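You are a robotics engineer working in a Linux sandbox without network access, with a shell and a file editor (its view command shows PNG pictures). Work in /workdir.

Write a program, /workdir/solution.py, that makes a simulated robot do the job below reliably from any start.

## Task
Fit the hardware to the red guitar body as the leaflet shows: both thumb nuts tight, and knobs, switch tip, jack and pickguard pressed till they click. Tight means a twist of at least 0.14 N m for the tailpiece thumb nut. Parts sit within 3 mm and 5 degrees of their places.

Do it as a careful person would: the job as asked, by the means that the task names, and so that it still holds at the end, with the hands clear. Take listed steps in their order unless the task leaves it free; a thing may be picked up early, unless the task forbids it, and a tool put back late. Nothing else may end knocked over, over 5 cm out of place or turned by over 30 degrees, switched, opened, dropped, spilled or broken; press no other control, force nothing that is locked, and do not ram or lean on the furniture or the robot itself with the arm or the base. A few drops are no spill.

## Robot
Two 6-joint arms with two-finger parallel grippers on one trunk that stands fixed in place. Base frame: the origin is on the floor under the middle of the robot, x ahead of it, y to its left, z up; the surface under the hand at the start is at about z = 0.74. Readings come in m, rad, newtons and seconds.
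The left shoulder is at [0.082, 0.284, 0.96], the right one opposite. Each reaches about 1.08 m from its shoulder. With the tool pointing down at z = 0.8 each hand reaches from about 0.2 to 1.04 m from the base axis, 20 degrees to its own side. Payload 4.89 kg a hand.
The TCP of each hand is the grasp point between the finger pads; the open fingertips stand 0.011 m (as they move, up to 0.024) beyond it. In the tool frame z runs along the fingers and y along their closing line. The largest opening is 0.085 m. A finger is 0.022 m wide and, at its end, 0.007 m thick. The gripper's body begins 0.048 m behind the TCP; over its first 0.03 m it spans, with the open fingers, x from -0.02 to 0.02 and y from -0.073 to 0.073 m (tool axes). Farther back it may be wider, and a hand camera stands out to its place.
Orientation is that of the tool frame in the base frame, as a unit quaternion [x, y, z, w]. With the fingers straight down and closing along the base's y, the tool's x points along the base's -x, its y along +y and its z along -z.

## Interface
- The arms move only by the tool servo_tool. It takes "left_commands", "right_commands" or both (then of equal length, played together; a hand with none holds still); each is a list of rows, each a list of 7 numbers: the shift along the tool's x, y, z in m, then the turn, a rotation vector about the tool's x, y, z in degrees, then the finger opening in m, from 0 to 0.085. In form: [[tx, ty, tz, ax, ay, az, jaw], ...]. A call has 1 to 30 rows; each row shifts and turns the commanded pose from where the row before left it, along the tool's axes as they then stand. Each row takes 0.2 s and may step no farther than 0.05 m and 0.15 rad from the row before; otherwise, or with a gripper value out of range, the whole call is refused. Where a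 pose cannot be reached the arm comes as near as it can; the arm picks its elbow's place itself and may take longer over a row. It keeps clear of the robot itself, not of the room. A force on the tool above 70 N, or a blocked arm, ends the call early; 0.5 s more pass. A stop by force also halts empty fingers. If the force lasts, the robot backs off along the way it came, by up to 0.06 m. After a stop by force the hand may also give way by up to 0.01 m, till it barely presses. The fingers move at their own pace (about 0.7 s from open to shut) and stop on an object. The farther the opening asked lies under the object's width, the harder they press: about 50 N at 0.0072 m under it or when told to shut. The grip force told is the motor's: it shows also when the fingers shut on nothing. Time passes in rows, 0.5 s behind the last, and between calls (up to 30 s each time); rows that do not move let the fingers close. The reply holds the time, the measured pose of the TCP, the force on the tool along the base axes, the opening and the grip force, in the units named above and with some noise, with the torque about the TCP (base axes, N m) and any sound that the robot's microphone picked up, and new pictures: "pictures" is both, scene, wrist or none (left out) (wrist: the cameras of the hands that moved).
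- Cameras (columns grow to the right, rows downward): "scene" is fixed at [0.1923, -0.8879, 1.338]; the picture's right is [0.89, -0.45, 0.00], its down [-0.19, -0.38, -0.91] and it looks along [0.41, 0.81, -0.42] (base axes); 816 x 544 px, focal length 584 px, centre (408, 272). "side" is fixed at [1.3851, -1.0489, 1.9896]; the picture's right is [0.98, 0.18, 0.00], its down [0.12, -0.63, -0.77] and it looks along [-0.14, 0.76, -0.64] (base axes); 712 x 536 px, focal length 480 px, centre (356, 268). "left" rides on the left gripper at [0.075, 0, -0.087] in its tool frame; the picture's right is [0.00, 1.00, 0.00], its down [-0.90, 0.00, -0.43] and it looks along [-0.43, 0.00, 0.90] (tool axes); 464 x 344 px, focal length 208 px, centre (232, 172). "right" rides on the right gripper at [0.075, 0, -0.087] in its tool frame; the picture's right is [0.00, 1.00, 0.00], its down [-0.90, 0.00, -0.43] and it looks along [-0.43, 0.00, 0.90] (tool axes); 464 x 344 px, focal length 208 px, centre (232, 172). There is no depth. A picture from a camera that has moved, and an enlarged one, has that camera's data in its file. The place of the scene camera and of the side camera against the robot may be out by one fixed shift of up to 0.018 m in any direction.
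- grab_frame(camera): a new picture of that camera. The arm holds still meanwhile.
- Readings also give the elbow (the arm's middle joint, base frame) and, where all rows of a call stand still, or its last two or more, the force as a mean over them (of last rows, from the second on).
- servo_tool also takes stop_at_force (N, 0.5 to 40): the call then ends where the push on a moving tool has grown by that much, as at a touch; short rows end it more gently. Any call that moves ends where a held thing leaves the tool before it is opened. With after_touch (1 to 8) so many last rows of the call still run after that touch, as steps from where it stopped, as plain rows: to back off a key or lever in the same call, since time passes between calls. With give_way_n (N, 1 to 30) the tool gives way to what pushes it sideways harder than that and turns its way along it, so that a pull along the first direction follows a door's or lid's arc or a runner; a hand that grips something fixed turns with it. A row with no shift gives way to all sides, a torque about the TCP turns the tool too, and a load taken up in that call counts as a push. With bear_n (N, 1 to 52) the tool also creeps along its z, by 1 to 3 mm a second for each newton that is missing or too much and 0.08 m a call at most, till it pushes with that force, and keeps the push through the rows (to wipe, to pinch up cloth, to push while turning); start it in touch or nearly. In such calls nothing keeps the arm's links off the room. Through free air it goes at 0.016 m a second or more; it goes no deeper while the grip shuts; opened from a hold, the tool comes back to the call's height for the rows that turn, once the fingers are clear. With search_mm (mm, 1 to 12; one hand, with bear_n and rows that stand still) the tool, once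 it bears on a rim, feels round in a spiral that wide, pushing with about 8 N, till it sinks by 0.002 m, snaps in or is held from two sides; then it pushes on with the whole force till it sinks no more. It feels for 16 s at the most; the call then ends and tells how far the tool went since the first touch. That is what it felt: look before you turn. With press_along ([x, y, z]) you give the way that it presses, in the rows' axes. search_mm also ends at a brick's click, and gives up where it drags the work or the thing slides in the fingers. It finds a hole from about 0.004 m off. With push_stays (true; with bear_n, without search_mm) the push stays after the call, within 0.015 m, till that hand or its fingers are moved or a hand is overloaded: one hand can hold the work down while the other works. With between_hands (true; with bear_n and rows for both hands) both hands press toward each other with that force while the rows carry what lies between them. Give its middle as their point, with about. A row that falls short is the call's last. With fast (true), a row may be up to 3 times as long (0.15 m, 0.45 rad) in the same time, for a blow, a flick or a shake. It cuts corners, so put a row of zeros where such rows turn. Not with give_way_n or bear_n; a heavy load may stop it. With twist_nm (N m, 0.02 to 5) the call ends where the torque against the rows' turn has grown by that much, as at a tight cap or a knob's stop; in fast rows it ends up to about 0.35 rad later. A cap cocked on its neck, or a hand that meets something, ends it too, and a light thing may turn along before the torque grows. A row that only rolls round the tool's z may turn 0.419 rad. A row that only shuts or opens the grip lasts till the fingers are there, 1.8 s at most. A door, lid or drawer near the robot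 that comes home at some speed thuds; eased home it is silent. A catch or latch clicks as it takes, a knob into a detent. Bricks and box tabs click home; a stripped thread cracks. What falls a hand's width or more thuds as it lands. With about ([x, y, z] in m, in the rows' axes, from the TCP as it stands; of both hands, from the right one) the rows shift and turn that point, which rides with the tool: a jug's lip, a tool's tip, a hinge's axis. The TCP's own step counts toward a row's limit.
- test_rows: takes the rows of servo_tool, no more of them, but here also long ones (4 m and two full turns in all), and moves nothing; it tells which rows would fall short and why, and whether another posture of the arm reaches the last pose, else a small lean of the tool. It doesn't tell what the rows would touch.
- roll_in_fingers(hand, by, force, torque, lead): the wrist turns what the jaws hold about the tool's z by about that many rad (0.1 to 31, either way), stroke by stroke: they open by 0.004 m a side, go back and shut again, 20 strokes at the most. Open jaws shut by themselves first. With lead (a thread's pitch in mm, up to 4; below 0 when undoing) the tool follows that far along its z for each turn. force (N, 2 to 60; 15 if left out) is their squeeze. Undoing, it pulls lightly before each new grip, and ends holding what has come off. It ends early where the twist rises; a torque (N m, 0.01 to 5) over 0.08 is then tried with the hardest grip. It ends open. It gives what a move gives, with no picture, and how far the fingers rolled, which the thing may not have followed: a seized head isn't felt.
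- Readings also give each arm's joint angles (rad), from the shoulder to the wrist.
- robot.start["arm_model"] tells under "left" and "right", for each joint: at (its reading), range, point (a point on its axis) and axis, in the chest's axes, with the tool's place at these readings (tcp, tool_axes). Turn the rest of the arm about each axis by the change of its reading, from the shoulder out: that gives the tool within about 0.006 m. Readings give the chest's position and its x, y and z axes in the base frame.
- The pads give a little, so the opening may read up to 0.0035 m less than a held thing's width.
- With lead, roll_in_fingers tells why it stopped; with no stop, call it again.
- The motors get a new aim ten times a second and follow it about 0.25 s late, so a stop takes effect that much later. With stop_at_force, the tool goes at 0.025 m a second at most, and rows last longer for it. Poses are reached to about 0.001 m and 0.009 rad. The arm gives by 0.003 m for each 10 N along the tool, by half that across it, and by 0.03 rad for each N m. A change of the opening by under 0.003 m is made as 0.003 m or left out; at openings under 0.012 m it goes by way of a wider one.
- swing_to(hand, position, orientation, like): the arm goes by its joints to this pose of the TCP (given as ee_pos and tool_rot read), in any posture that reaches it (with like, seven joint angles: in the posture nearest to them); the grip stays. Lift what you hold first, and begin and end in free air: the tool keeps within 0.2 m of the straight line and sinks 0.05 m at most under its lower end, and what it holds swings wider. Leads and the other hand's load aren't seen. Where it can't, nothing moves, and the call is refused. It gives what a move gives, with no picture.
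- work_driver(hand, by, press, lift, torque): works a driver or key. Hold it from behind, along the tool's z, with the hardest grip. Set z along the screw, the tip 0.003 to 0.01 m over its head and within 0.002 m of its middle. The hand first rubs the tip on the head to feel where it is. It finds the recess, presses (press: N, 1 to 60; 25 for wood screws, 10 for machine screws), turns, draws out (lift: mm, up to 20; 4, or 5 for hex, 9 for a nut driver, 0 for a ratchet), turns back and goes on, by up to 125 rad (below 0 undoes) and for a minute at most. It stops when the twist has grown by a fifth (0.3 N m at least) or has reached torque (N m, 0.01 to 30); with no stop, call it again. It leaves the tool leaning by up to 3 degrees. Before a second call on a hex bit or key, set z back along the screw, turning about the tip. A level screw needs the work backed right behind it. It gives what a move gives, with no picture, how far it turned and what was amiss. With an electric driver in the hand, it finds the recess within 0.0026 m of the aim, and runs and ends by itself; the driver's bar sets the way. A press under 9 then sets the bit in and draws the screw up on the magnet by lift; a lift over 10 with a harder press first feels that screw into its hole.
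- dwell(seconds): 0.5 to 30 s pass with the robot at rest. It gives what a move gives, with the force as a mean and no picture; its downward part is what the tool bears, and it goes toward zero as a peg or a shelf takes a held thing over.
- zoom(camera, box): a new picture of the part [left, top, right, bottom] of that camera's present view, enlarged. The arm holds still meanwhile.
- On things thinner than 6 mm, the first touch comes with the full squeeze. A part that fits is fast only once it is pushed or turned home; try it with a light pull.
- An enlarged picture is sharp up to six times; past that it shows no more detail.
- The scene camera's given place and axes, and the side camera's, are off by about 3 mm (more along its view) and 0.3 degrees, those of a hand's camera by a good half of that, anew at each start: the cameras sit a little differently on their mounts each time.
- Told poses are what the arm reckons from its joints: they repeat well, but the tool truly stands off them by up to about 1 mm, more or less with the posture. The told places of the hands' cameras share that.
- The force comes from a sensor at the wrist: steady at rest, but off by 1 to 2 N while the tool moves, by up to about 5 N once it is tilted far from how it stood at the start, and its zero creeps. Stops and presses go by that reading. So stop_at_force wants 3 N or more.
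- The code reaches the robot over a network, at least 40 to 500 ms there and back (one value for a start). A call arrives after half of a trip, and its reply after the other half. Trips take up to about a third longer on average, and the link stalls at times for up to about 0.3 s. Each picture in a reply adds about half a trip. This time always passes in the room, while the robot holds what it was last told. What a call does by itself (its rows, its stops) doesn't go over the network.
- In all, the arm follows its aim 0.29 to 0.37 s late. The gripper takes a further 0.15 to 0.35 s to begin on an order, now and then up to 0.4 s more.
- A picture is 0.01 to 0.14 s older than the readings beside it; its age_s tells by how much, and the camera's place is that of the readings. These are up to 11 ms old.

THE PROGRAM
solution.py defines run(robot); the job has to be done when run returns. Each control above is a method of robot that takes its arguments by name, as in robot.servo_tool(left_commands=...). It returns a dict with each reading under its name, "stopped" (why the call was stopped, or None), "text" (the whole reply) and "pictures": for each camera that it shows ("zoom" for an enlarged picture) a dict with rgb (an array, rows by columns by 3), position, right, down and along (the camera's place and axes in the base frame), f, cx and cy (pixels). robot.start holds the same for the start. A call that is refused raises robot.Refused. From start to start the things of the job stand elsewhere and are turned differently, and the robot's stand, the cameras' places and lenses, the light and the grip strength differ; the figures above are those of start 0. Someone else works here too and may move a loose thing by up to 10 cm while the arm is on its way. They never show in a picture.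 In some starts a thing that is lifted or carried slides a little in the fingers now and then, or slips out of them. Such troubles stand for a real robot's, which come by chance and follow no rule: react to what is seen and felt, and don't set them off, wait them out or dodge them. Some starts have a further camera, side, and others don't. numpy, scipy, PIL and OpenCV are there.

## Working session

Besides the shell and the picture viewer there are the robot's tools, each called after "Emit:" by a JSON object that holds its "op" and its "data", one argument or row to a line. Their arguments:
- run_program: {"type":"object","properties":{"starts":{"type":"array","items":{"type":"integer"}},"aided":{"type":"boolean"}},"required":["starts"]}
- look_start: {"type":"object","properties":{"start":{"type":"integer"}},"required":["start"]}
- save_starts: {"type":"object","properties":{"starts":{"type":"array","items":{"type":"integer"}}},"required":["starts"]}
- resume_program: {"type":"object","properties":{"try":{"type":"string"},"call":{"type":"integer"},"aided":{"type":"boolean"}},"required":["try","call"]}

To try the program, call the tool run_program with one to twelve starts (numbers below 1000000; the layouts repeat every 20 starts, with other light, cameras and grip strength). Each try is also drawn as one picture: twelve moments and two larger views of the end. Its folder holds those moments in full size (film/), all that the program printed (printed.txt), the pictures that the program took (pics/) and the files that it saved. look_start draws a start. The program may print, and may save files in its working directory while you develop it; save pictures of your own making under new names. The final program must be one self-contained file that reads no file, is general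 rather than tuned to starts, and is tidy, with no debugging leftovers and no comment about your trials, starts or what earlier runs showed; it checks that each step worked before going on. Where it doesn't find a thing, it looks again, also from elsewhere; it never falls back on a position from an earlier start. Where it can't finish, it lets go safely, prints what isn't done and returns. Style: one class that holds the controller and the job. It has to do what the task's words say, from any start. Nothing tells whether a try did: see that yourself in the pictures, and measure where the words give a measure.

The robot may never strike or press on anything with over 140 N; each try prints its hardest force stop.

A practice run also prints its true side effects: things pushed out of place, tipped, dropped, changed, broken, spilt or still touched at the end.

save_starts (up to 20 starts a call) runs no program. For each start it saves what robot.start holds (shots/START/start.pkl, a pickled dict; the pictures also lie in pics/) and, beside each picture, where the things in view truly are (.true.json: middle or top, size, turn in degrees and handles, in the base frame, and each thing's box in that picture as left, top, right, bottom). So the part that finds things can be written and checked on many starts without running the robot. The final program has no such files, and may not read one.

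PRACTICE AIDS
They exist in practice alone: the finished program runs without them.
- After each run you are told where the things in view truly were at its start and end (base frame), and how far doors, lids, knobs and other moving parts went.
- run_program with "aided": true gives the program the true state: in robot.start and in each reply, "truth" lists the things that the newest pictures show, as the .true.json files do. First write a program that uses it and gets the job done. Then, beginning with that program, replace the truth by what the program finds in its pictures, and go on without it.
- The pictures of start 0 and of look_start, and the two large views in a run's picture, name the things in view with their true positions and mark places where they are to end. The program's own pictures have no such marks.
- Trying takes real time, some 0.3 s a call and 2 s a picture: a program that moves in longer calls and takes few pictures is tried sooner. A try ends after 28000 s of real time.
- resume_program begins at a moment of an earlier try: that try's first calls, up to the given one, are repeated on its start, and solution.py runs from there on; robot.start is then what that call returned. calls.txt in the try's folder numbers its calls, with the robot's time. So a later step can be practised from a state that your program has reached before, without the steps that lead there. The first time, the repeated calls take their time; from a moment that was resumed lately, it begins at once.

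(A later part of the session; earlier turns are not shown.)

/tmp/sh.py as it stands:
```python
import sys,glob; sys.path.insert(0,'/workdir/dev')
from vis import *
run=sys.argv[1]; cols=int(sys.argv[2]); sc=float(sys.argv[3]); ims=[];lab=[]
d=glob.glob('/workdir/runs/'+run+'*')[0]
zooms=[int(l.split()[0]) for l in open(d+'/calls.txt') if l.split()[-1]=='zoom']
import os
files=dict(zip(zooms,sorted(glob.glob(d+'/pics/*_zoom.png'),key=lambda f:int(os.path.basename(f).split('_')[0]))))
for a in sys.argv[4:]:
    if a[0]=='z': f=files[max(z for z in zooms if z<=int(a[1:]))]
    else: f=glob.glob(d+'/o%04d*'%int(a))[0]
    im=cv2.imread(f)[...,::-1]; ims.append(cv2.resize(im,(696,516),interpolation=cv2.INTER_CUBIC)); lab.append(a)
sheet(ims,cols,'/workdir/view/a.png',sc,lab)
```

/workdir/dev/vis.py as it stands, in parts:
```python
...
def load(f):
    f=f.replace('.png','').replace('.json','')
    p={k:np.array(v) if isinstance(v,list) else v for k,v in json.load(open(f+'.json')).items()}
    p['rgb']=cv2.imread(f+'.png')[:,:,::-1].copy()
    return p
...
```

Emit:
{"op": "run_program", "data": {
  "starts": [408,413,415,417,418,419,400,403]
}}

```text
start 408: the program ran to its end; ended at 3200 s after 1901 calls; force stops 0; side effects: eg guard on the floor; picture: runs/030_start408/film.png
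truly, at the start (base frame, m): cream bar pickup middle [0.783, 0.256, 0.761], turned -153.0 degrees; black bar pickup middle [0.81, 0.335, 0.761], turned -94.0 degrees; six-saddle bridge middle [0.82, 0.406, 0.746], turned -44.0 degrees; stop tailpiece middle [0.668, 0.391, 0.754], turned -8.0 degrees; control plate middle [0.882, -0.309, 0.764], turned -19.0 degrees; amber control knob middle [0.76, -0.265, 0.757], turned -90.0 degrees; amber control knob middle [0.768, -0.303, 0.757], turned -88.0 degrees; amber control knob middle [0.887, -0.401, 0.748], turned 138.0 degrees; tailpiece thumb nut middle [0.547, 0.238, 0.75], turned -44.0 degrees; tailpiece thumb nut middle [0.582, 0.164, 0.754], turned 0.0 degrees; switch tip middle [0.651, -0.225, 0.755], turned 113.0 degrees; output jack cup middle [0.62, -0.419, 0.753], turned 102.0 degrees; raised pickguard middle [0.566, -0.242, 0.753], turned 163.0 degrees; half-size guitar body middle [0.734, -0.005, 0.779], turned -90.0 degrees; guitar work board middle [0.715, -0.01, 0.752], turned -90.0 degrees; yellow patch plug middle [0.805, -0.452, 0.747], turned -90.0 degrees
truly, at the end (base frame, m): cream bar pickup middle [0.735, -0.085, 0.784], turned -90.0 degrees; black bar pickup middle [0.735, 0.005, 0.784], turned -90.0 degrees; six-saddle bridge middle [0.735, 0.045, 0.798], turned -90.0 degrees; stop tailpiece middle [0.735, 0.089, 0.795], turned -90.0 degrees; control plate middle [0.646, 0.07, 0.788], turned -90.0 degrees; amber control knob middle [0.646, 0.115, 0.799], turned -109.0 degrees; amber control knob middle [0.646, 0.082, 0.799], turned -49.0 degrees; amber control knob middle [0.646, 0.049, 0.799], turned -147.0 degrees; tailpiece thumb nut middle [0.694, 0.089, 0.806], turned -77.0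 degrees; tailpiece thumb nut middle [0.776, 0.089, 0.806], turned -17.0 degrees; switch tip middle [0.646, 0.02, 0.803], turned -32.0 degrees; output jack cup middle [0.715, 0.143, 0.783], turned 134.0 degrees; raised pickguard middle [0.481, -0.446, 0.008], turned -103.0 degrees
Trying again: the switch tip is no longer where it was.
Trying again: the switch tip is not where it was expected.
Trying again: the fingers missed the pickguard.
Trying again: the fingers missed the pickguard.
Trying again: the pickguard is not where it was expected.
Trying again: no pickguard is in sight.
Trying again: no pickguard is in sight.
Trying again: the pickguard is not on its seat.
Trying again: no pickguard is in sight.
Trying again: the pickguard is not where it was expected.
Trying again: the pickguard is not where it was expected.
Trying again: no pickguard is in sight.
Trying again: the pickguard is not on its seat.
Trying again: no pickguard is in sight.
Trying again: no pickguard is in sight.
Trying again: no pickguard is in sight.
Trying again: the pickguard is not on its seat.
Trying again: the pickguard is not where it was expected.
Trying again: the pickguard is not where it was expected.
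Trying again: no pickguard is in sight.
Trying again: no pickguard is in sight.
Trying again: the pickguard is not on its seat.
Trying again: the pickguard is not where it was expected.
Trying again: the pickguard is not where it was expected.
Trying again: the pickguard is not where it was expected.
Trying again: the pickguard is not where it was expected.
Trying again: the pickguard is not where it was expected.
Trying again: the pickguard is not where it was expected.
Trying again: the pickguard is not where it was expected.
Trying again: the pickguard is not where it was expected.
Trying again: the pickguard is not where it was expected.
Trying again: the pickguard is not where it was expected.
Trying again: the pickguard is not where it was expected.
Trying again: the pickguard is not where it was expected.
Trying again: no pickguard is in sight.
Trying again: no pickguard is in sight.
Trying again: the pickguard is not where it was expected.
Trying again: no pickguard is in sight.
Trying again: the pickguard is not on its seat.
Trying again: no pickguard is in sight.
Trying again: the pickguard is not where it was expected.
Trying again: the pickguard is not where it was expected.
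Trying again: the pickguard is not where it was expected.
Trying again: the pickguard is not where it was expected.
Trying again: no pickguard is in sight.
Trying again: the pickguard is not on its seat.
Trying again: no pickguard is in sight.
Not fitted: pickguard.

start 413: the program ran to its end; ended at 1737 s after 854 calls; force stops 0; side effects: none; picture: runs/030_start413/film.png
truly, at the start (base frame, m): cream bar pickup middle [0.858, 0.184, 0.761], turned 96.0 degrees; black bar pickup middle [0.843, 0.287, 0.761], turned -147.0 degrees; six-saddle bridge middle [0.646, 0.17, 0.755], turned -118.0 degrees; stop tailpiece middle [0.544, 0.135, 0.752], turned -154.0 degrees; control plate middle [0.886, -0.365, 0.763], turned -1.0 degrees; amber control knob middle [0.76, -0.315, 0.757], turned -90.0 degrees; amber control knob middle [0.76, -0.375, 0.757], turned -90.0 degrees; amber control knob middle [0.719, -0.39, 0.757], turned -150.0 degrees; tailpiece thumb nut middle [0.663, 0.243, 0.754], turned 33.0 degrees; tailpiece thumb nut middle [0.592, 0.315, 0.754], turned -11.0 degrees; switch tip middle [0.619, -0.442, 0.755], turned 98.0 degrees; output jack cup middle [0.569, -0.086, 0.762], turned 137.0 degrees; raised pickguard middle [0.6, -0.32, 0.758], turned -85.0 degrees; half-size guitar body middle [0.734, -0.055, 0.779], turned -90.0 degrees; guitar work board middle [0.715, -0.06, 0.752], turned -90.0 degrees
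truly, at the end (base frame, m): cream bar pickup middle [0.735, -0.134, 0.784], turned 90.0 degrees; black bar pickup middle [0.735, -0.045, 0.784], turned -90.0 degrees; six-saddle bridge middle [0.735, -0.005, 0.798], turned -90.0 degrees; stop tailpiece middle [0.734, 0.04, 0.795], turned -90.0 degrees; control plate middle [0.646, 0.02, 0.788], turned -90.0 degrees; amber control knob middle [0.646, 0.065, 0.799], turned -74.0 degrees; amber control knob middle [0.646, 0.032, 0.799], turned -36.0 degrees; amber control knob middle [0.646, -0.001, 0.799], turned -89.0 degrees; tailpiece thumb nut middle [0.694, 0.039, 0.806], turned 9.0 degrees; tailpiece thumb nut middle [0.776, 0.039, 0.806], turned -35.0 degrees; switch tip middle [0.646, -0.03, 0.803], turned -86.0 degrees; output jack cup middle [0.715, 0.093, 0.783], turned 135.0 degrees; raised pickguard middle [0.664, -0.124, 0.788], turned -89.0 degrees
Trying again: the pickguard is no longer where it was.
Trying again: the pickguard is not where it was expected.
All the hardware is fitted.

start 415: the program ran to its end; ended at 2471 s after 1130 calls; force stops 0; side effects: none; picture: runs/030_start415/film.png
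truly, at the start (base frame, m): cream bar pickup middle [0.888, 0.227, 0.759], turned -98.0 degrees; black bar pickup middle [0.871, 0.32, 0.761], turned 73.0 degrees; six-saddle bridge middle [0.589, 0.261, 0.755], turned 175.0 degrees; stop tailpiece middle [0.706, 0.26, 0.754], turned -31.0 degrees; control plate middle [0.83, -0.375, 0.764], turned -90.0 degrees; amber control knob middle [0.782, -0.369, 0.757], turned 25.0 degrees; amber control knob middle [0.889, -0.358, 0.75], turned 95.0 degrees; amber control knob middle [0.597, -0.472, 0.748], turned 10.0 degrees; tailpiece thumb nut middle [0.635, 0.196, 0.754], turned -158.0 degrees; tailpiece thumb nut middle [0.729, 0.17, 0.754], turned 175.0 degrees; switch tip middle [0.568, -0.303, 0.755], turned 77.0 degrees; output jack cup middle [0.751, -0.474, 0.753], turned 110.0 degrees; raised pickguard middle [0.664, -0.392, 0.757], turned 97.0 degrees; half-size guitar body middle [0.734, -0.055, 0.779], turned -90.0 degrees; guitar work board middle [0.715, -0.06, 0.752], turned -90.0 degrees; blue patch plug middle [0.805, 0.382, 0.747], turned -90.0 degrees
truly, at the end (base frame, m): cream bar pickup middle [0.736, -0.135, 0.784], turned -90.0 degrees; black bar pickup middle [0.736, -0.045, 0.784], turned 90.0 degrees; six-saddle bridge middle [0.736, -0.005, 0.798], turned -90.0 degrees; stop tailpiece middle [0.736, 0.039, 0.795], turned 90.0 degrees; control plate middle [0.646, 0.02, 0.788], turned -90.0 degrees; amber control knob middle [0.646, 0.032, 0.799], turned 82.0 degrees; amber control knob middle [0.646, -0.001, 0.799], turned -108.0 degrees; amber control knob middle [0.646, 0.065, 0.799], turned 140.0 degrees; tailpiece thumb nut middle [0.777, 0.039, 0.806], turned 178.0 degrees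; tailpiece thumb nut middle [0.695, 0.039, 0.806], turned 69.0 degrees; switch tip middle [0.646, -0.03, 0.803], turned -83.0 degrees; output jack cup middle [0.716, 0.093, 0.783], turned 121.0 degrees; raised pickguard middle [0.665, -0.124, 0.788], turned -90.0 degrees
Trying again: the left hand was stopped: stopped in row 9 (left hand): the held thing left the tool; the commanded pose is now the measured one.
Trying again: the fingers missed the tailpiece.
Trying again: the fingers missed the tailpiece.
Trying again: the jack is no longer where it was.
Trying again: the jack is not where it was expected.
Trying again: the fingers missed the jack.
Trying again: the right hand was stopped: stopped in row 1 (right hand): the held thing left the tool; the commanded pose is now the measured one.
Trying again: the jack is not on its seat.
All the hardware is fitted.

start 417: the program ran to its end; ended at 1685 s after 873 calls; force stops 0; side effects: none; picture: runs/030_start417/film.png
truly, at the start (base frame, m): cream bar pickup middle [0.847, 0.205, 0.761], turned -34.0 degrees; black bar pickup middle [0.945, 0.266, 0.757], turned 8.0 degrees; six-saddle bridge middle [0.641, 0.209, 0.755], turned 104.0 degrees; stop tailpiece middle [0.676, 0.339, 0.754], turned 99.0 degrees; control plate middle [0.955, -0.334, 0.761], turned 12.0 degrees; amber control knob middle [0.819, -0.332, 0.757], turned -89.0 degrees; amber control knob middle [0.858, -0.351, 0.757], turned 176.0 degrees; amber control knob middle [0.709, -0.473, 0.753], turned -99.0 degrees; tailpiece thumb nut middle [0.788, 0.291, 0.754], turned 50.0 degrees; tailpiece thumb nut middle [0.612, 0.278, 0.754], turned 15.0 degrees; switch tip middle [0.611, -0.283, 0.755], turned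 46.0 degrees; output jack cup middle [0.946, -0.471, 0.752], turned 59.0 degrees; raised pickguard middle [0.706, -0.35, 0.758], turned 161.0 degrees; guitar work board middle [0.765, -0.06, 0.752], turned -90.0 degrees; half-size guitar body middle [0.784, -0.055, 0.779], turned -90.0 degrees; yellow patch plug middle [0.855, -0.502, 0.747], turned -90.0 degrees
truly, at the end (base frame, m): cream bar pickup middle [0.785, -0.135, 0.784], turned -90.0 degrees; black bar pickup middle [0.785, -0.045, 0.784], turned -90.0 degrees; six-saddle bridge middle [0.785, -0.004, 0.798], turned 90.0 degrees; stop tailpiece middle [0.786, 0.039, 0.795], turned 90.0 degrees; control plate middle [0.696, 0.02, 0.788], turned -90.0 degrees; amber control knob middle [0.696, 0.032, 0.799], turned -49.0 degrees; amber control knob middle [0.696, -0.001, 0.799], turned -135.0 degrees; amber control knob middle [0.696, 0.065, 0.799], turned -107.0 degrees; tailpiece thumb nut middle [0.744, 0.04, 0.806], turned -97.0 degrees; tailpiece thumb nut middle [0.826, 0.04, 0.806], turned -5.0 degrees; switch tip middle [0.696, -0.03, 0.803], turned -88.0 degrees; output jack cup middle [0.765, 0.094, 0.783], turned 120.0 degrees; raised pickguard middle [0.715, -0.123, 0.788], turned -90.0 degrees
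Trying again: the control plate is not where it was expected.
All the hardware is fitted.

start 418: the program ran to its end; ended at 1758 s after 869 calls; force stops 0; side effects: none; picture: runs/030_start418/film.png
truly, at the start (base frame, m): cream bar pickup middle [0.786, 0.265, 0.761], turned 78.0 degrees; black bar pickup middle [0.861, 0.339, 0.761], turned -87.0 degrees; six-saddle bridge middle [0.578, 0.244, 0.755], turned 173.0 degrees; stop tailpiece middle [0.617, 0.342, 0.754], turned 47.0 degrees; control plate middle [0.883, -0.317, 0.762], turned -80.0 degrees; amber control knob middle [0.804, -0.312, 0.757], turned -97.0 degrees; amber control knob middle [0.76, -0.325, 0.757], turned -90.0 degrees; amber control knob middle [0.74, -0.371, 0.757], turned -17.0 degrees; tailpiece thumb nut middle [0.693, 0.244, 0.754], turned -154.0 degrees; tailpiece thumb nut middle [0.775, 0.402, 0.745], turned -79.0 degrees; switch tip middle [0.713, -0.325, 0.755], turned -40.0 degrees; output jack cup middle [0.57, -0.159, 0.762], turned -41.0 degrees; raised pickguard middle [0.611, -0.295, 0.757], turned -27.0 degrees; blue patch plug middle [0.805, 0.432, 0.747], turned -90.0 degrees; blue patch plug middle [0.805, 0.474, 0.747], turned -90.0 degrees; red patch plug middle [0.805, 0.516, 0.747], turned -90.0 degrees
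truly, at the end (base frame, m): cream bar pickup middle [0.736, -0.084, 0.784], turned 90.0 degrees; black bar pickup middle [0.735, 0.005, 0.784], turned -90.0 degrees; six-saddle bridge middle [0.735, 0.046, 0.798], turned -90.0 degrees; stop tailpiece middle [0.736, 0.089, 0.795], turned 91.0 degrees; control plate middle [0.646, 0.07, 0.788], turned -90.0 degrees; amber control knob middle [0.646, 0.049, 0.799], turned -52.0 degrees; amber control knob middle [0.646, 0.082, 0.799], turned -34.0 degrees; amber control knob middle [0.646, 0.115, 0.799], turned 23.0 degrees; tailpiece thumb nut middle [0.776, 0.089, 0.806], turned 179.0 degrees; tailpiece thumb nut middle [0.694, 0.089, 0.806], turned 171.0 degrees; switch tip middle [0.646, 0.02, 0.803], turned 95.0 degrees; output jack cup middle [0.715, 0.143, 0.783], turned -45.0 degrees; raised pickguard middle [0.664, -0.074, 0.788], turned -90.0 degrees
All the hardware is fitted.

start 419: the program ran to its end; ended at 1767 s after 950 calls; force stops 0; side effects: none; picture: runs/030_start419/film.png
truly, at the start (base frame, m): cream bar pickup middle [1.033, 0.335, 0.752], turned 180.0 degrees; black bar pickup middle [0.817, 0.293, 0.761], turned -64.0 degrees; six-saddle bridge middle [0.607, 0.131, 0.755], turned -132.0 degrees; stop tailpiece middle [0.63, 0.358, 0.754], turned -73.0 degrees; control plate middle [0.88, -0.275, 0.764], turned -90.0 degrees; amber control knob middle [0.993, -0.252, 0.748], turned 89.0 degrees; amber control knob middle [0.817, -0.261, 0.757], turned 141.0 degrees; amber control knob middle [0.778, -0.373, 0.75], turned 12.0 degrees; tailpiece thumb nut middle [0.757, 0.433, 0.754], turned -40.0 degrees; tailpiece thumb nut middle [0.591, 0.262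, 0.745], turned -32.0 degrees; switch tip middle [0.591, -0.09, 0.746], turned 108.0 degrees; output jack cup middle [0.775, -0.184, 0.762], turned 59.0 degrees; raised pickguard middle [0.62, -0.201, 0.753], turned 158.0 degrees; blue patch plug middle [0.855, 0.482, 0.747], turned -90.0 degrees; blue patch plug middle [0.855, 0.524, 0.747], turned -90.0 degrees; guitar work board middle [0.765, 0.04, 0.752], turned -90.0 degrees
truly, at the end (base frame, m): cream bar pickup middle [0.785, -0.035, 0.784], turned -90.0 degrees; black bar pickup middle [0.784, 0.055, 0.784], turned -90.0 degrees; six-saddle bridge middle [0.784, 0.095, 0.798], turned -90.0 degrees; stop tailpiece middle [0.783, 0.139, 0.795], turned -90.0 degrees; control plate middle [0.694, 0.119, 0.788], turned -90.0 degrees; amber control knob middle [0.694, 0.131, 0.799], turned 128.0 degrees; amber control knob middle [0.694, 0.164, 0.799], turned 158.0 degrees; amber control knob middle [0.694, 0.098, 0.799], turned 128.0 degrees; tailpiece thumb nut middle [0.743, 0.139, 0.806], turned -81.0 degrees; tailpiece thumb nut middle [0.825, 0.139, 0.806], turned -47.0 degrees; switch tip middle [0.695, 0.069, 0.803], turned -37.0 degrees; output jack cup middle [0.763, 0.193, 0.783], turned 15.0 degrees; raised pickguard middle [0.714, -0.024, 0.788], turned -90.0 degrees
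Trying again: the left hand was stopped: stopped in row 4 (left hand): the held thing left the tool; the commanded pose is now the measured one.
Trying again: the knob is no longer where it was.
Trying again: the knob is not where it was expected.
Trying again: the fingers missed the pickguard.
All the hardware is fitted.

start 400: the program ran to its end; ended at 7321 s after 1961 calls; force stops 0; side effects: none; picture: runs/030_start400/film.png
truly, at the start (base frame, m): cream bar pickup middle [0.781, 0.289, 0.761], turned 77.0 degrees; black bar pickup middle [0.912, 0.309, 0.757], turned 129.0 degrees; six-saddle bridge middle [0.568, 0.178, 0.755], turned 157.0 degrees; stop tailpiece middle [0.73, 0.373, 0.754], turned -145.0 degrees; control plate middle [0.83, -0.325, 0.764], turned -90.0 degrees; amber control knob middle [0.913, -0.309, 0.748], turned -95.0 degrees; amber control knob middle [0.786, -0.301, 0.757], turned 148.0 degrees; amber control knob middle [0.671, -0.26, 0.757], turned 97.0 degrees; tailpiece thumb nut middle [0.557, 0.262, 0.754], turned -99.0 degrees; tailpiece thumb nut middle [0.567, 0.403, 0.75], turned -175.0 degrees; switch tip middle [0.542, -0.395, 0.746], turned 133.0 degrees; output jack cup middle [0.577, -0.167, 0.762], turned 95.0 degrees; raised pickguard middle [0.659, -0.422, 0.753], turned -55.0 degrees; guitar work board middle [0.715, -0.01, 0.752], turned -90.0 degrees; half-size guitar body middle [0.734, -0.005, 0.779], turned -90.0 degrees; blue patch plug middle [0.805, 0.432, 0.747], turned -90.0 degrees
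truly, at the end (base frame, m): cream bar pickup middle [0.733, -0.08, 0.784], turned 90.0 degrees; black bar pickup middle [0.733, 0.01, 0.784], turned 90.0 degrees; six-saddle bridge middle [0.734, 0.05, 0.798], turned -90.0 degrees; stop tailpiece middle [0.734, 0.094, 0.795], turned -91.0 degrees; control plate middle [0.83, -0.325, 0.764], turned -90.0 degrees; amber control knob middle [0.913, -0.309, 0.748], turned -95.0 degrees; amber control knob middle [0.786, -0.301, 0.757], turned 148.0 degrees; amber control knob middle [0.671, -0.26, 0.757], turned 97.0 degrees; tailpiece thumb nut middle [0.775, 0.094, 0.806], turned -116.0 degrees; tailpiece thumb nut middle [0.711, 0.099, 0.811], turned -65.0 degrees; switch tip middle [0.542, -0.395, 0.746], turned 133.0 degrees; output jack cup middle [0.577, -0.167, 0.762], turned 95.0 degrees; raised pickguard middle [0.659, -0.425, 0.753], turned -59.0 degrees
on its seat.
Trying again: the thumb nut is not where it was expected.
Trying again: the thumb nut is not where it was expected.
Trying again: the thumb nut is not where it was expected.
Trying again: no thumb nut is in sight.
Trying again: the thumb nut is not where it was expected.
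Trying again: the thumb nut is not where it was expected.
Trying again: the thumb nut is not where it was expected.
Trying again: no thumb nut is in sight.
Trying again: the thumb nut is not on its seat.
Trying again: the thumb nut is not where it was expected.
Trying again: the thumb nut is not where it was expected.
Trying again: the thumb nut is not where it was expected.
Trying again: the thumb nut is not where it was expected.
Trying again: the thumb nut is not where it was expected.
Trying again: no thumb nut is in sight.
Trying again: no thumb nut is in sight.
Trying again: the thumb nut is not on its seat.
Trying again: the thumb nut is not where it was expected.
Trying again: no thumb nut is in sight.
Trying again: no thumb nut is in sight.
Trying again: the thumb nut is not on its seat.
Trying again: the thumb nut is not where it was expected.
Trying again: the thumb nut is not where it was expected.
Trying again: no thumb nut is in sight.
Trying again: the thumb nut is not where it was expected.
Trying again: the thumb nut is not where it was expected.
Trying again: the thumb nut is not where it was expected.
Trying again: the thumb nut is not where it was expected.
Trying again: the thumb nut is not where it was expected.
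Trying again: no thumb nut is in sight.
Trying again: the thumb nut is not where it was expected.
Trying again: the thumb nut is not where it was expected.
Trying again: the thumb nut is not where it was expected.
Trying again: the thumb nut is not where it was expected.
Trying again: the thumb nut is not where it was expected.
Trying again: the thumb nut is not where it was expected.
Trying again: no thumb nut is in sight.
Trying again: the thumb nut is not on its seat.
Trying again: the thumb nut is not where it was expected.
Trying again: no thumb nut is in sight.
Trying again: the thumb nut is not where it was expected.
Trying again: no thumb nut is in sight.
Trying again: the thumb nut is not on its seat.
Trying again: the thumb nut is not where it was expected.
Trying again: the thumb nut is not where it was expected.
Trying again: no thumb nut is in sight.
Not fitted: thumb nut, jack, control plate, knob, knob, knob, switch tip, pickguard.

start 403: the program ran to its end; ended at 2238 s after 995 calls; force stops 0; side effects: none; picture: runs/030_start403/film.png
truly, at the start (base frame, m): cream bar pickup middle [1.013, 0.284, 0.752], turned -59.0 degrees; black bar pickup middle [0.822, 0.363, 0.761], turned -23.0 degrees; six-saddle bridge middle [0.694, 0.259, 0.755], turned -76.0 degrees; stop tailpiece middle [0.625, 0.16, 0.754], turned 1.0 degrees; control plate middle [0.935, -0.294, 0.763], turned 178.0 degrees; amber control knob middle [0.81, -0.265, 0.757], turned -90.0 degrees; amber control knob middle [0.841, -0.332, 0.757], turned 92.0 degrees; amber control knob middle [0.774, -0.421, 0.752], turned 7.0 degrees; tailpiece thumb nut middle [0.64, 0.343, 0.754], turned -77.0 degrees; tailpiece thumb nut middle [0.595, 0.388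, 0.75], turned 88.0 degrees; switch tip middle [0.951, -0.357, 0.746], turned -90.0 degrees; output jack cup middle [0.613, -0.143, 0.762], turned -90.0 degrees; raised pickguard middle [0.608, -0.357, 0.753], turned -59.0 degrees; blue patch plug middle [0.855, 0.432, 0.747], turned -90.0 degrees; blue patch plug middle [0.855, 0.474, 0.747], turned -90.0 degrees; red patch plug middle [0.855, 0.516, 0.747], turned -90.0 degrees
truly, at the end (base frame, m): cream bar pickup middle [0.786, -0.085, 0.784], turned -90.0 degrees; black bar pickup middle [0.785, 0.005, 0.784], turned -90.0 degrees; six-saddle bridge middle [0.786, 0.045, 0.798], turned -90.0 degrees; stop tailpiece middle [0.785, 0.089, 0.795], turned 90.0 degrees; control plate middle [0.696, 0.071, 0.788], turned -90.0 degrees; amber control knob middle [0.696, 0.116, 0.799], turned -67.0 degrees; amber control knob middle [0.696, 0.083, 0.799], turned 140.0 degrees; amber control knob middle [0.696, 0.05, 0.799], turned 129.0 degrees; tailpiece thumb nut middle [0.827, 0.089, 0.806], turned -107.0 degrees; tailpiece thumb nut middle [0.745, 0.089, 0.806], turned 77.0 degrees; switch tip middle [0.696, 0.021, 0.803], turned 129.0 degrees; output jack cup middle [0.766, 0.143, 0.783], turned -44.0 degrees; raised pickguard middle [0.715, -0.073, 0.788], turned -90.0 degrees
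Trying again: the left hand was stopped: stopped in row 4 (left hand): the held thing left the tool; the commanded pose is now the measured one.
Trying again: the right hand cannot reach its goal.
Trying again: the control plate does not sit right.
Trying again: the fingers missed the pickguard.
All the hardware is fitted.
```

```bash
cd /workdir && ls runs/030_start408 runs/030_start408/film && head -5 runs/030_start408/calls.txt && head -30 runs/030_start400/printed.txt && ls runs/030_start408/pics | head -5
```

```text
runs/030_start408:
calls.txt
film
film.png
pics
printed.txt
solution.py

runs/030_start408/film:
00_0s.png
01_57s.png
02_142s.png
03_257s.png
04_400s.png
05_687s.png
06_1092s.png
07_1350s.png
08_1660s.png
09_2188s.png
10_2697s.png
11_3200s.png
1 11.0 s servo_tool
2 11.2 s zoom
3 11.5 s zoom
4 17.4 s zoom
5 19.8 s servo_tool
Trying again: the thumb nut does not sit right.
Trying again: the thumb nut does not sit right.
Trying again: the thumb nut does not sit right.
Trying again: the thumb nut does not sit right.
Trying again: the thumb nut does not sit right.
Trying again: the thumb nut slipped out of the fingers.
Trying again: the thumb nut is not where it was expected.
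Trying again: no thumb nut is in sight.
Trying again: no thumb nut is in sight.
Trying again: the thumb nut is not on its seat.
Trying again: the thumb nut is not where it was expected.
Trying again: the thumb nut is not where it was expected.
Trying again: the thumb nut is not where it was expected.
Trying again: no thumb nut is in sight.
Trying again: the thumb nut is not where it was expected.
Trying again: the thumb nut is not where it was expected.
Trying again: the thumb nut is not where it was expected.
Trying again: no thumb nut is in sight.
Trying again: the thumb nut is not on its seat.
Trying again: the thumb nut is not where it was expected.
Trying again: the thumb nut is not where it was expected.
Trying again: the thumb nut is not where it was expected.
Trying again: the thumb nut is not where it was expected.
Trying again: the thumb nut is not where it was expected.
Trying again: no thumb nut is in sight.
Trying again: no thumb nut is in sight.
Trying again: the thumb nut is not on its seat.
Trying again: the thumb nut is not where it was expected.
Trying again: no thumb nut is in sight.
Trying again: no thumb nut is in sight.
000_left.json
000_left.png
000_right.json
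000_right.png
000_scene.json
```

View /workdir/runs/030_start408/film.png

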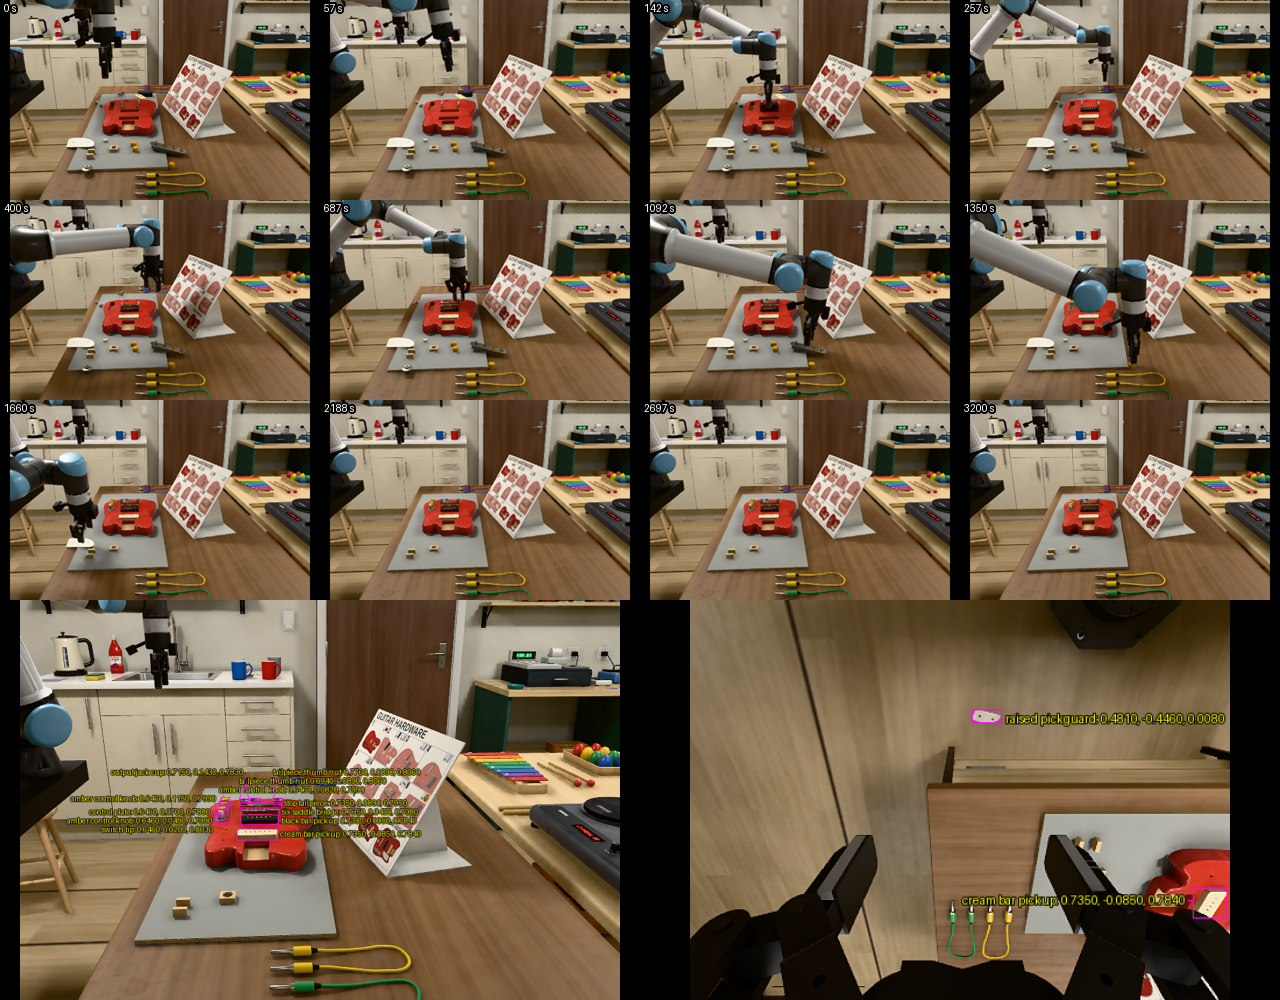

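```bash
cd /workdir && awk '$2>1600 && $2<1790' runs/030_start408/calls.txt | tr '\n' ';' ; echo; cat runs/030_start408/pics/$(ls runs/030_start408/pics | grep zoom.json | head -1) | head -30
```

```text
746 1600.7 s servo_tool;747 1601.0 s zoom;748 1604.0 s servo_tool;749 1605.7 s servo_tool;750 1607.4 s servo_tool;751 1609.0 s servo_tool;752 1610.7 s servo_tool;753 1611.0 s zoom;754 1611.3 s zoom;755 1611.8 s zoom;756 1613.6 s servo_tool;757 1615.2 s servo_tool;758 1616.9 s servo_tool;759 1618.6 s servo_tool;760 1622.1 s servo_tool;761 1625.0 s servo_tool;762 1626.7 s servo_tool;763 1628.2 s servo_tool;764 1630.5 s servo_tool;765 1632.5 s servo_tool;766 1635.2 s servo_tool;767 1635.5 s zoom;768 1635.9 s zoom;769 1637.9 s servo_tool;770 1638.1 s zoom;771 1638.5 s zoom;772 1640.7 s servo_tool;773 1641.0 s zoom;774 1641.4 s zoom;775 1648.8 s servo_tool;776 1649.0 s zoom;777 1651.0 s servo_tool;778 1651.2 s zoom;779 1653.2 s servo_tool;780 1653.5 s zoom;781 1658.5 s servo_tool;782 1659.8 s servo_tool;783 1660.0 s zoom;784 1662.0 s servo_tool;785 1663.7 s servo_tool;786 1665.4 s servo_tool;787 1667.1 s servo_tool;788 1671.2 s servo_tool;789 1672.9 s servo_tool;790 1674.6 s servo_tool;791 1676.3 s servo_tool;792 1678.0 s servo_tool;793 1680.1 s servo_tool;794 1684.0 s servo_tool;795 1685.8 s servo_tool;796 1688.1 s servo_tool;797 1691.0 s servo_tool;798 1691.3 s zoom;799 1693.3 s servo_tool;800 1693.5 s zoom;801 1695.5 s servo_tool;802 1695.7 s zoom;803 1700.5 s servo_tool;804 1701.8 s servo_tool;805 1702.0 s zoom;806 1704.0 s servo_tool;807 1705.7 s servo_tool;808 1707.4 s servo_tool;809 1709.1 s servo_tool;810 1713.2 s servo_tool;811 1714.9 s servo_tool;812 1716.5 s servo_tool;813 1718.2 s servo_tool;814 1719.9 s servo_tool;815 1722.0 s servo_tool;816 1725.8 s servo_tool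;817 1727.6 s servo_tool;818 1729.9 s servo_tool;819 1732.8 s servo_tool;820 1733.1 s zoom;821 1735.1 s servo_tool;822 1735.3 s zoom;823 1737.3 s servo_tool;824 1737.5 s zoom;825 1743.6 s servo_tool;826 1745.3 s servo_tool;827 1749.6 s servo_tool;828 1754.9 s servo_tool;829 1756.2 s servo_tool;830 1758.3 s servo_tool;831 1760.5 s servo_tool;832 1760.7 s zoom;833 1762.7 s servo_tool;834 1762.9 s zoom;835 1764.9 s servo_tool;836 1765.1 s zoom;837 1768.8 s servo_tool;838 1769.1 s zoom;839 1771.1 s servo_tool;840 1771.3 s zoom;841 1773.3 s servo_tool;842 1773.5 s zoom;843 1787.4 s servo_tool;844 1789.1 s servo_tool;
{"position": [0.5595, 0.169, 1.1706], "right": [0.2041, 0.979, 0.0029], "down": [0.756, -0.1596, 0.6348], "along": [0.6219, -0.1274, -0.7727], "f": 724.8, "cx": -108.2, "cy": -89.7, "age_s": 0.046}
```

```bash
cd /workdir && python3 /tmp/sh.py 030_start408 4 0.68 z776 z778 z780 z783 z798 z800 z802 z805 z820 z822 z824 z832 z834 z836 z838 z840
```

```text
(no output)
```

View /workdir/view/a.png

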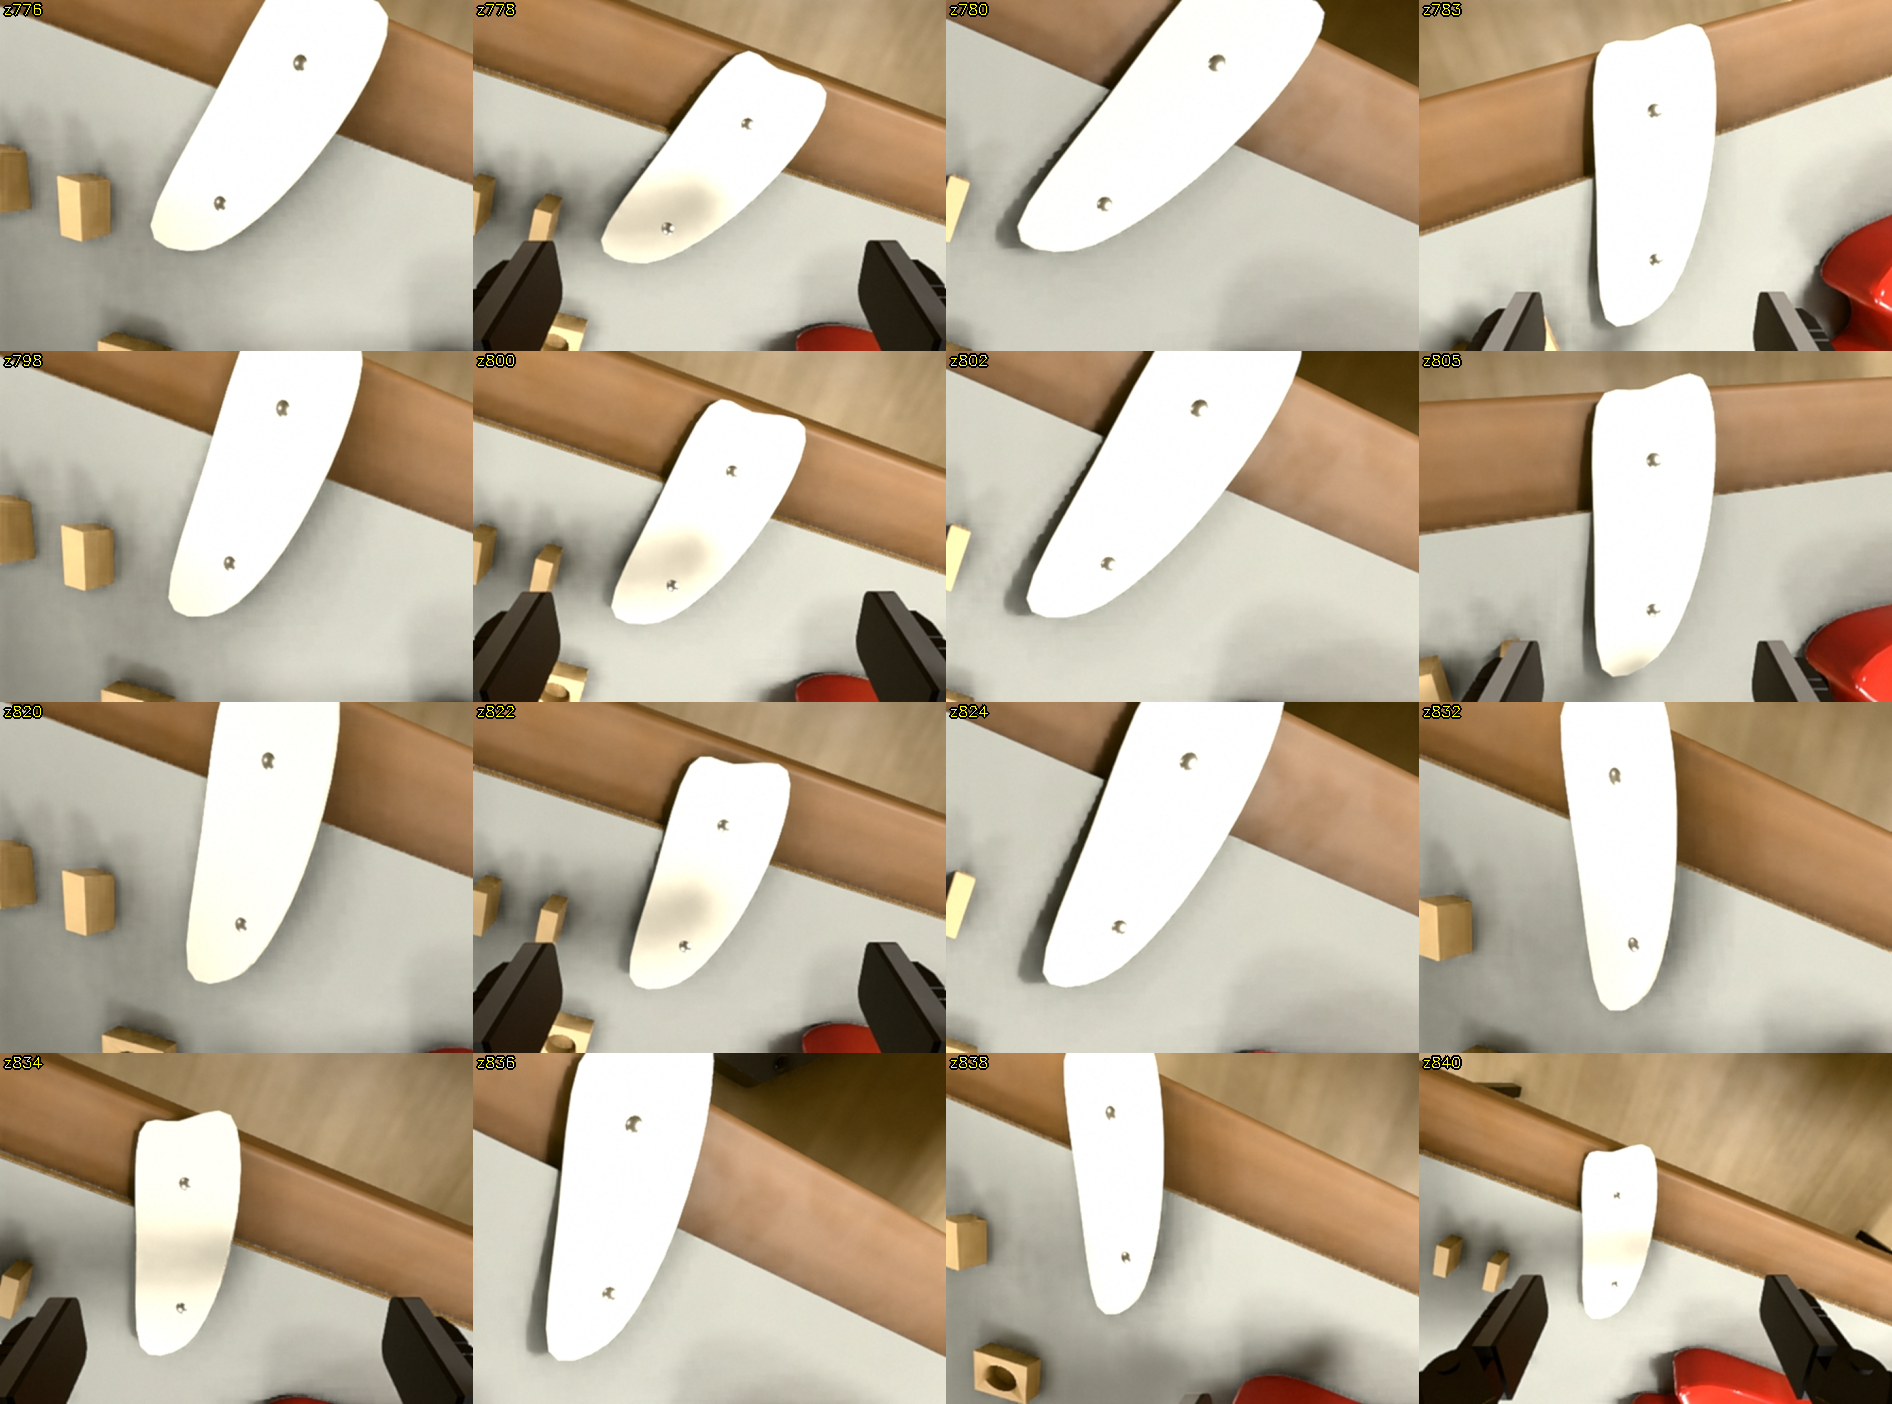

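```bash
cd /workdir && awk '$1>=840 && $1<930' runs/030_start408/calls.txt | sed 's/servo_tool/S/' | tr '\n' ';' ; python3 - <<'EOF'
import glob,os,json
d='/workdir/runs/030_start408'
zooms=[int(l.split()[0]) for l in open(d+'/calls.txt') if l.split()[-1]=='zoom']
fs=sorted(glob.glob(d+'/pics/*_zoom.json'),key=lambda f:int(os.path.basename(f).split('_')[0]))
for z,f in zip(zooms,fs):
    if 775<z<900: j=json.load(open(f)); print(z,j['position'],j['along'],j['f'])
EOF
```

```text
840 1771.3 s zoom;841 1773.3 s S;842 1773.5 s zoom;843 1787.4 s S;844 1789.1 s S;845 1793.4 s S;846 1798.5 s S;847 1799.8 s S;848 1801.9 s S;849 1804.0 s S;850 1804.2 s zoom;851 1806.2 s S;852 1806.4 s zoom;853 1808.4 s S;854 1808.7 s zoom;855 1816.2 s S;856 1817.8 s S;857 1822.1 s S;858 1827.2 s S;859 1828.5 s S;860 1830.5 s S;861 1832.7 s S;862 1833.0 s zoom;863 1835.0 s S;864 1835.2 s zoom;865 1837.2 s S;866 1837.5 s zoom;867 1841.4 s S;868 1841.6 s zoom;869 1843.6 s S;870 1843.9 s zoom;871 1845.9 s S;872 1846.1 s zoom;873 1855.9 s S;874 1856.1 s zoom;875 1856.5 s zoom;876 1856.8 s zoom;877 1857.1 s zoom;878 1857.5 s zoom;879 1857.8 s zoom;880 1859.8 s S;881 1860.0 s zoom;882 1860.3 s zoom;883 1860.7 s zoom;884 1861.0 s zoom;885 1861.3 s zoom;886 1861.7 s zoom;887 1863.9 s S;888 1864.1 s zoom;889 1864.4 s zoom;890 1864.8 s zoom;891 1865.1 s zoom;892 1865.4 s zoom;893 1865.8 s zoom;894 1867.8 s S;895 1868.0 s zoom;896 1868.4 s zoom;897 1868.7 s zoom;898 1869.0 s zoom;899 1869.4 s zoom;900 1869.7 s zoom;901 1902.7 s S;902 1906.0 s S;903 1906.3 s zoom;904 1906.6 s zoom;905 1906.9 s zoom;906 1907.2 s zoom;907 1907.6 s zoom;908 1907.9 s zoom;909 1909.9 s S;910 1910.1 s zoom;911 1910.5 s zoom;912 1910.8 s zoom;913 1911.2 s zoom;914 1911.5 s zoom;915 1911.9 s zoom;916 1914.1 s S;917 1914.3 s zoom;918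 1914.6 s zoom;919 1914.9 s zoom;920 1915.3 s zoom;921 1915.6 s zoom;922 1915.9 s zoom;923 1917.9 s S;924 1918.1 s zoom;925 1918.5 s zoom;926 1918.8 s zoom;927 1919.1 s zoom;928 1919.5 s zoom;929 1919.8 s zoom;776 [0.5411, -0.1713, 0.9343] [0.4054, 0.1434, -0.9028] 405.0
778 [0.4861, -0.2699, 0.9334] [0.4051, 0.1432, -0.903] 417.3
780 [0.5911, -0.3133, 0.9332] [0.4049, 0.1436, -0.903] 405.0
783 [0.5204, -0.2883, 0.9086] [0.4022, 0.2156, -0.8898] 380.1
798 [0.5422, -0.1707, 0.9346] [0.405, 0.137, -0.904] 403.3
800 [0.4859, -0.2702, 0.9344] [0.4078, 0.1413, -0.9021] 417.3
802 [0.5909, -0.3128, 0.9341] [0.4072, 0.1418, -0.9022] 403.8
805 [0.5312, -0.2928, 0.9099] [0.354, 0.258, -0.8989] 382.2
820 [0.5439, -0.1726, 0.933] [0.4078, 0.1367, -0.9028] 398.3
822 [0.4881, -0.2705, 0.9349] [0.4038, 0.1378, -0.9044] 417.3
824 [0.593, -0.3145, 0.9339] [0.4085, 0.1408, -0.9018] 405.0
832 [0.5159, -0.1511, 0.9343] [0.3983, 0.1608, -0.9031] 403.3
834 [0.4674, -0.2536, 0.9339] [0.4022, 0.1664, -0.9003] 417.9
836 [0.5733, -0.2903, 0.9337] [0.3986, 0.1663, -0.9019] 403.3
838 [0.5159, -0.1515, 0.9338] [0.3978, 0.1665, -0.9022] 343.0
840 [0.4658, -0.2527, 0.9347] [0.3993, 0.1632, -0.9022] 299.0
842 [0.5741, -0.2894, 0.9345] [0.3966, 0.1553, -0.9048] 343.6
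850 [0.5027, -0.1454, 0.9349] [0.3937, 0.1723, -0.903] 401.5
852 [0.4561, -0.2488, 0.9351] [0.3936, 0.1711, -0.9033] 417.9
854 [0.563, -0.2834, 0.9344] [0.3946, 0.1681, -0.9033] 405.0
862 [0.4826, -0.1357, 0.9341] [0.388, 0.1821, -0.9034] 401.5
864 [0.4389, -0.2412, 0.9345] [0.3893, 0.1835, -0.9026] 417.3
866 [0.5472, -0.2719, 0.9345] [0.3892, 0.1837, -0.9027] 405.0
868 [0.4831, -0.1364, 0.9349] [0.3913, 0.1879, -0.9009] 346.7
870 [0.4384, -0.2407, 0.9346] [0.3856, 0.1838, -0.9041] 298.4
872 [0.5468, -0.2722, 0.9339] [0.3926, 0.1868, -0.9006] 345.2
874 [0.5412, -0.2182, 1.1095] [0.4256, -0.0015, -0.9049] 600.5
875 [0.5412, -0.2182, 1.1094] [0.4256, -0.0015, -0.9049] 600.5
876 [0.5412, -0.2182, 1.1094] [0.4257, -0.0015, -0.9049] 600.5
877 [0.5412, -0.2182, 1.1094] [0.4257, -0.0015, -0.9049] 600.5
878 [0.5412, -0.2182, 1.1094] [0.4257, -0.0015, -0.9049] 600.5
879 [0.5412, -0.2182, 1.1094] [0.4257, -0.0015, -0.9049] 600.5
881 [0.6397, -0.2192, 1.108] [0.5679, 0.0021, -0.8231] 600.5
882 [0.6397, -0.2193, 1.108] [0.568, 0.0022, -0.823] 600.5
883 [0.6397, -0.2193, 1.108] [0.568, 0.0022, -0.823] 600.5
884 [0.6397, -0.2193, 1.108] [0.5679, 0.0021, -0.8231] 600.5
885 [0.6397, -0.2193, 1.108] [0.5679, 0.0021, -0.8231] 600.5
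886 [0.6397, -0.2193, 1.108] [0.5679, 0.0021, -0.8231] 600.5
888 [0.6392, -0.3588, 1.1074] [0.5683, -0.003, -0.8228] 600.5
889 [0.6392, -0.3588, 1.1073] [0.5682, -0.0031, -0.8229] 600.5
890 [0.6392, -0.3588, 1.1073] [0.5682, -0.0031, -0.8228] 600.5
891 [0.6392, -0.3588, 1.1074] [0.5683, -0.0031, -0.8228] 600.5
892 [0.6392, -0.3588, 1.1074] [0.5683, -0.0031, -0.8228] 600.5
893 [0.6392, -0.3588, 1.1074] [0.5683, -0.0031, -0.8228] 600.5
895 [0.5399, -0.3581, 1.1089] [0.43, -0.0002, -0.9028] 600.5
896 [0.5399, -0.3581, 1.1089] [0.4299, -0.0002, -0.9028] 600.5
897 [0.54, -0.3582, 1.1089] [0.4299, -0.0001, -0.9028] 600.5
898 [0.5399, -0.3582, 1.1089] [0.4299, -0.0002, -0.9028] 600.5
899 [0.5399, -0.3582, 1.1089] [0.4299, -0.0002, -0.9028] 600.5
```

```bash
cd /workdir && python3 /tmp/sh.py 030_start408 4 0.68 z842 z850 z852 z854 z862 z864 z866 z870
```

```text
(no output)
```

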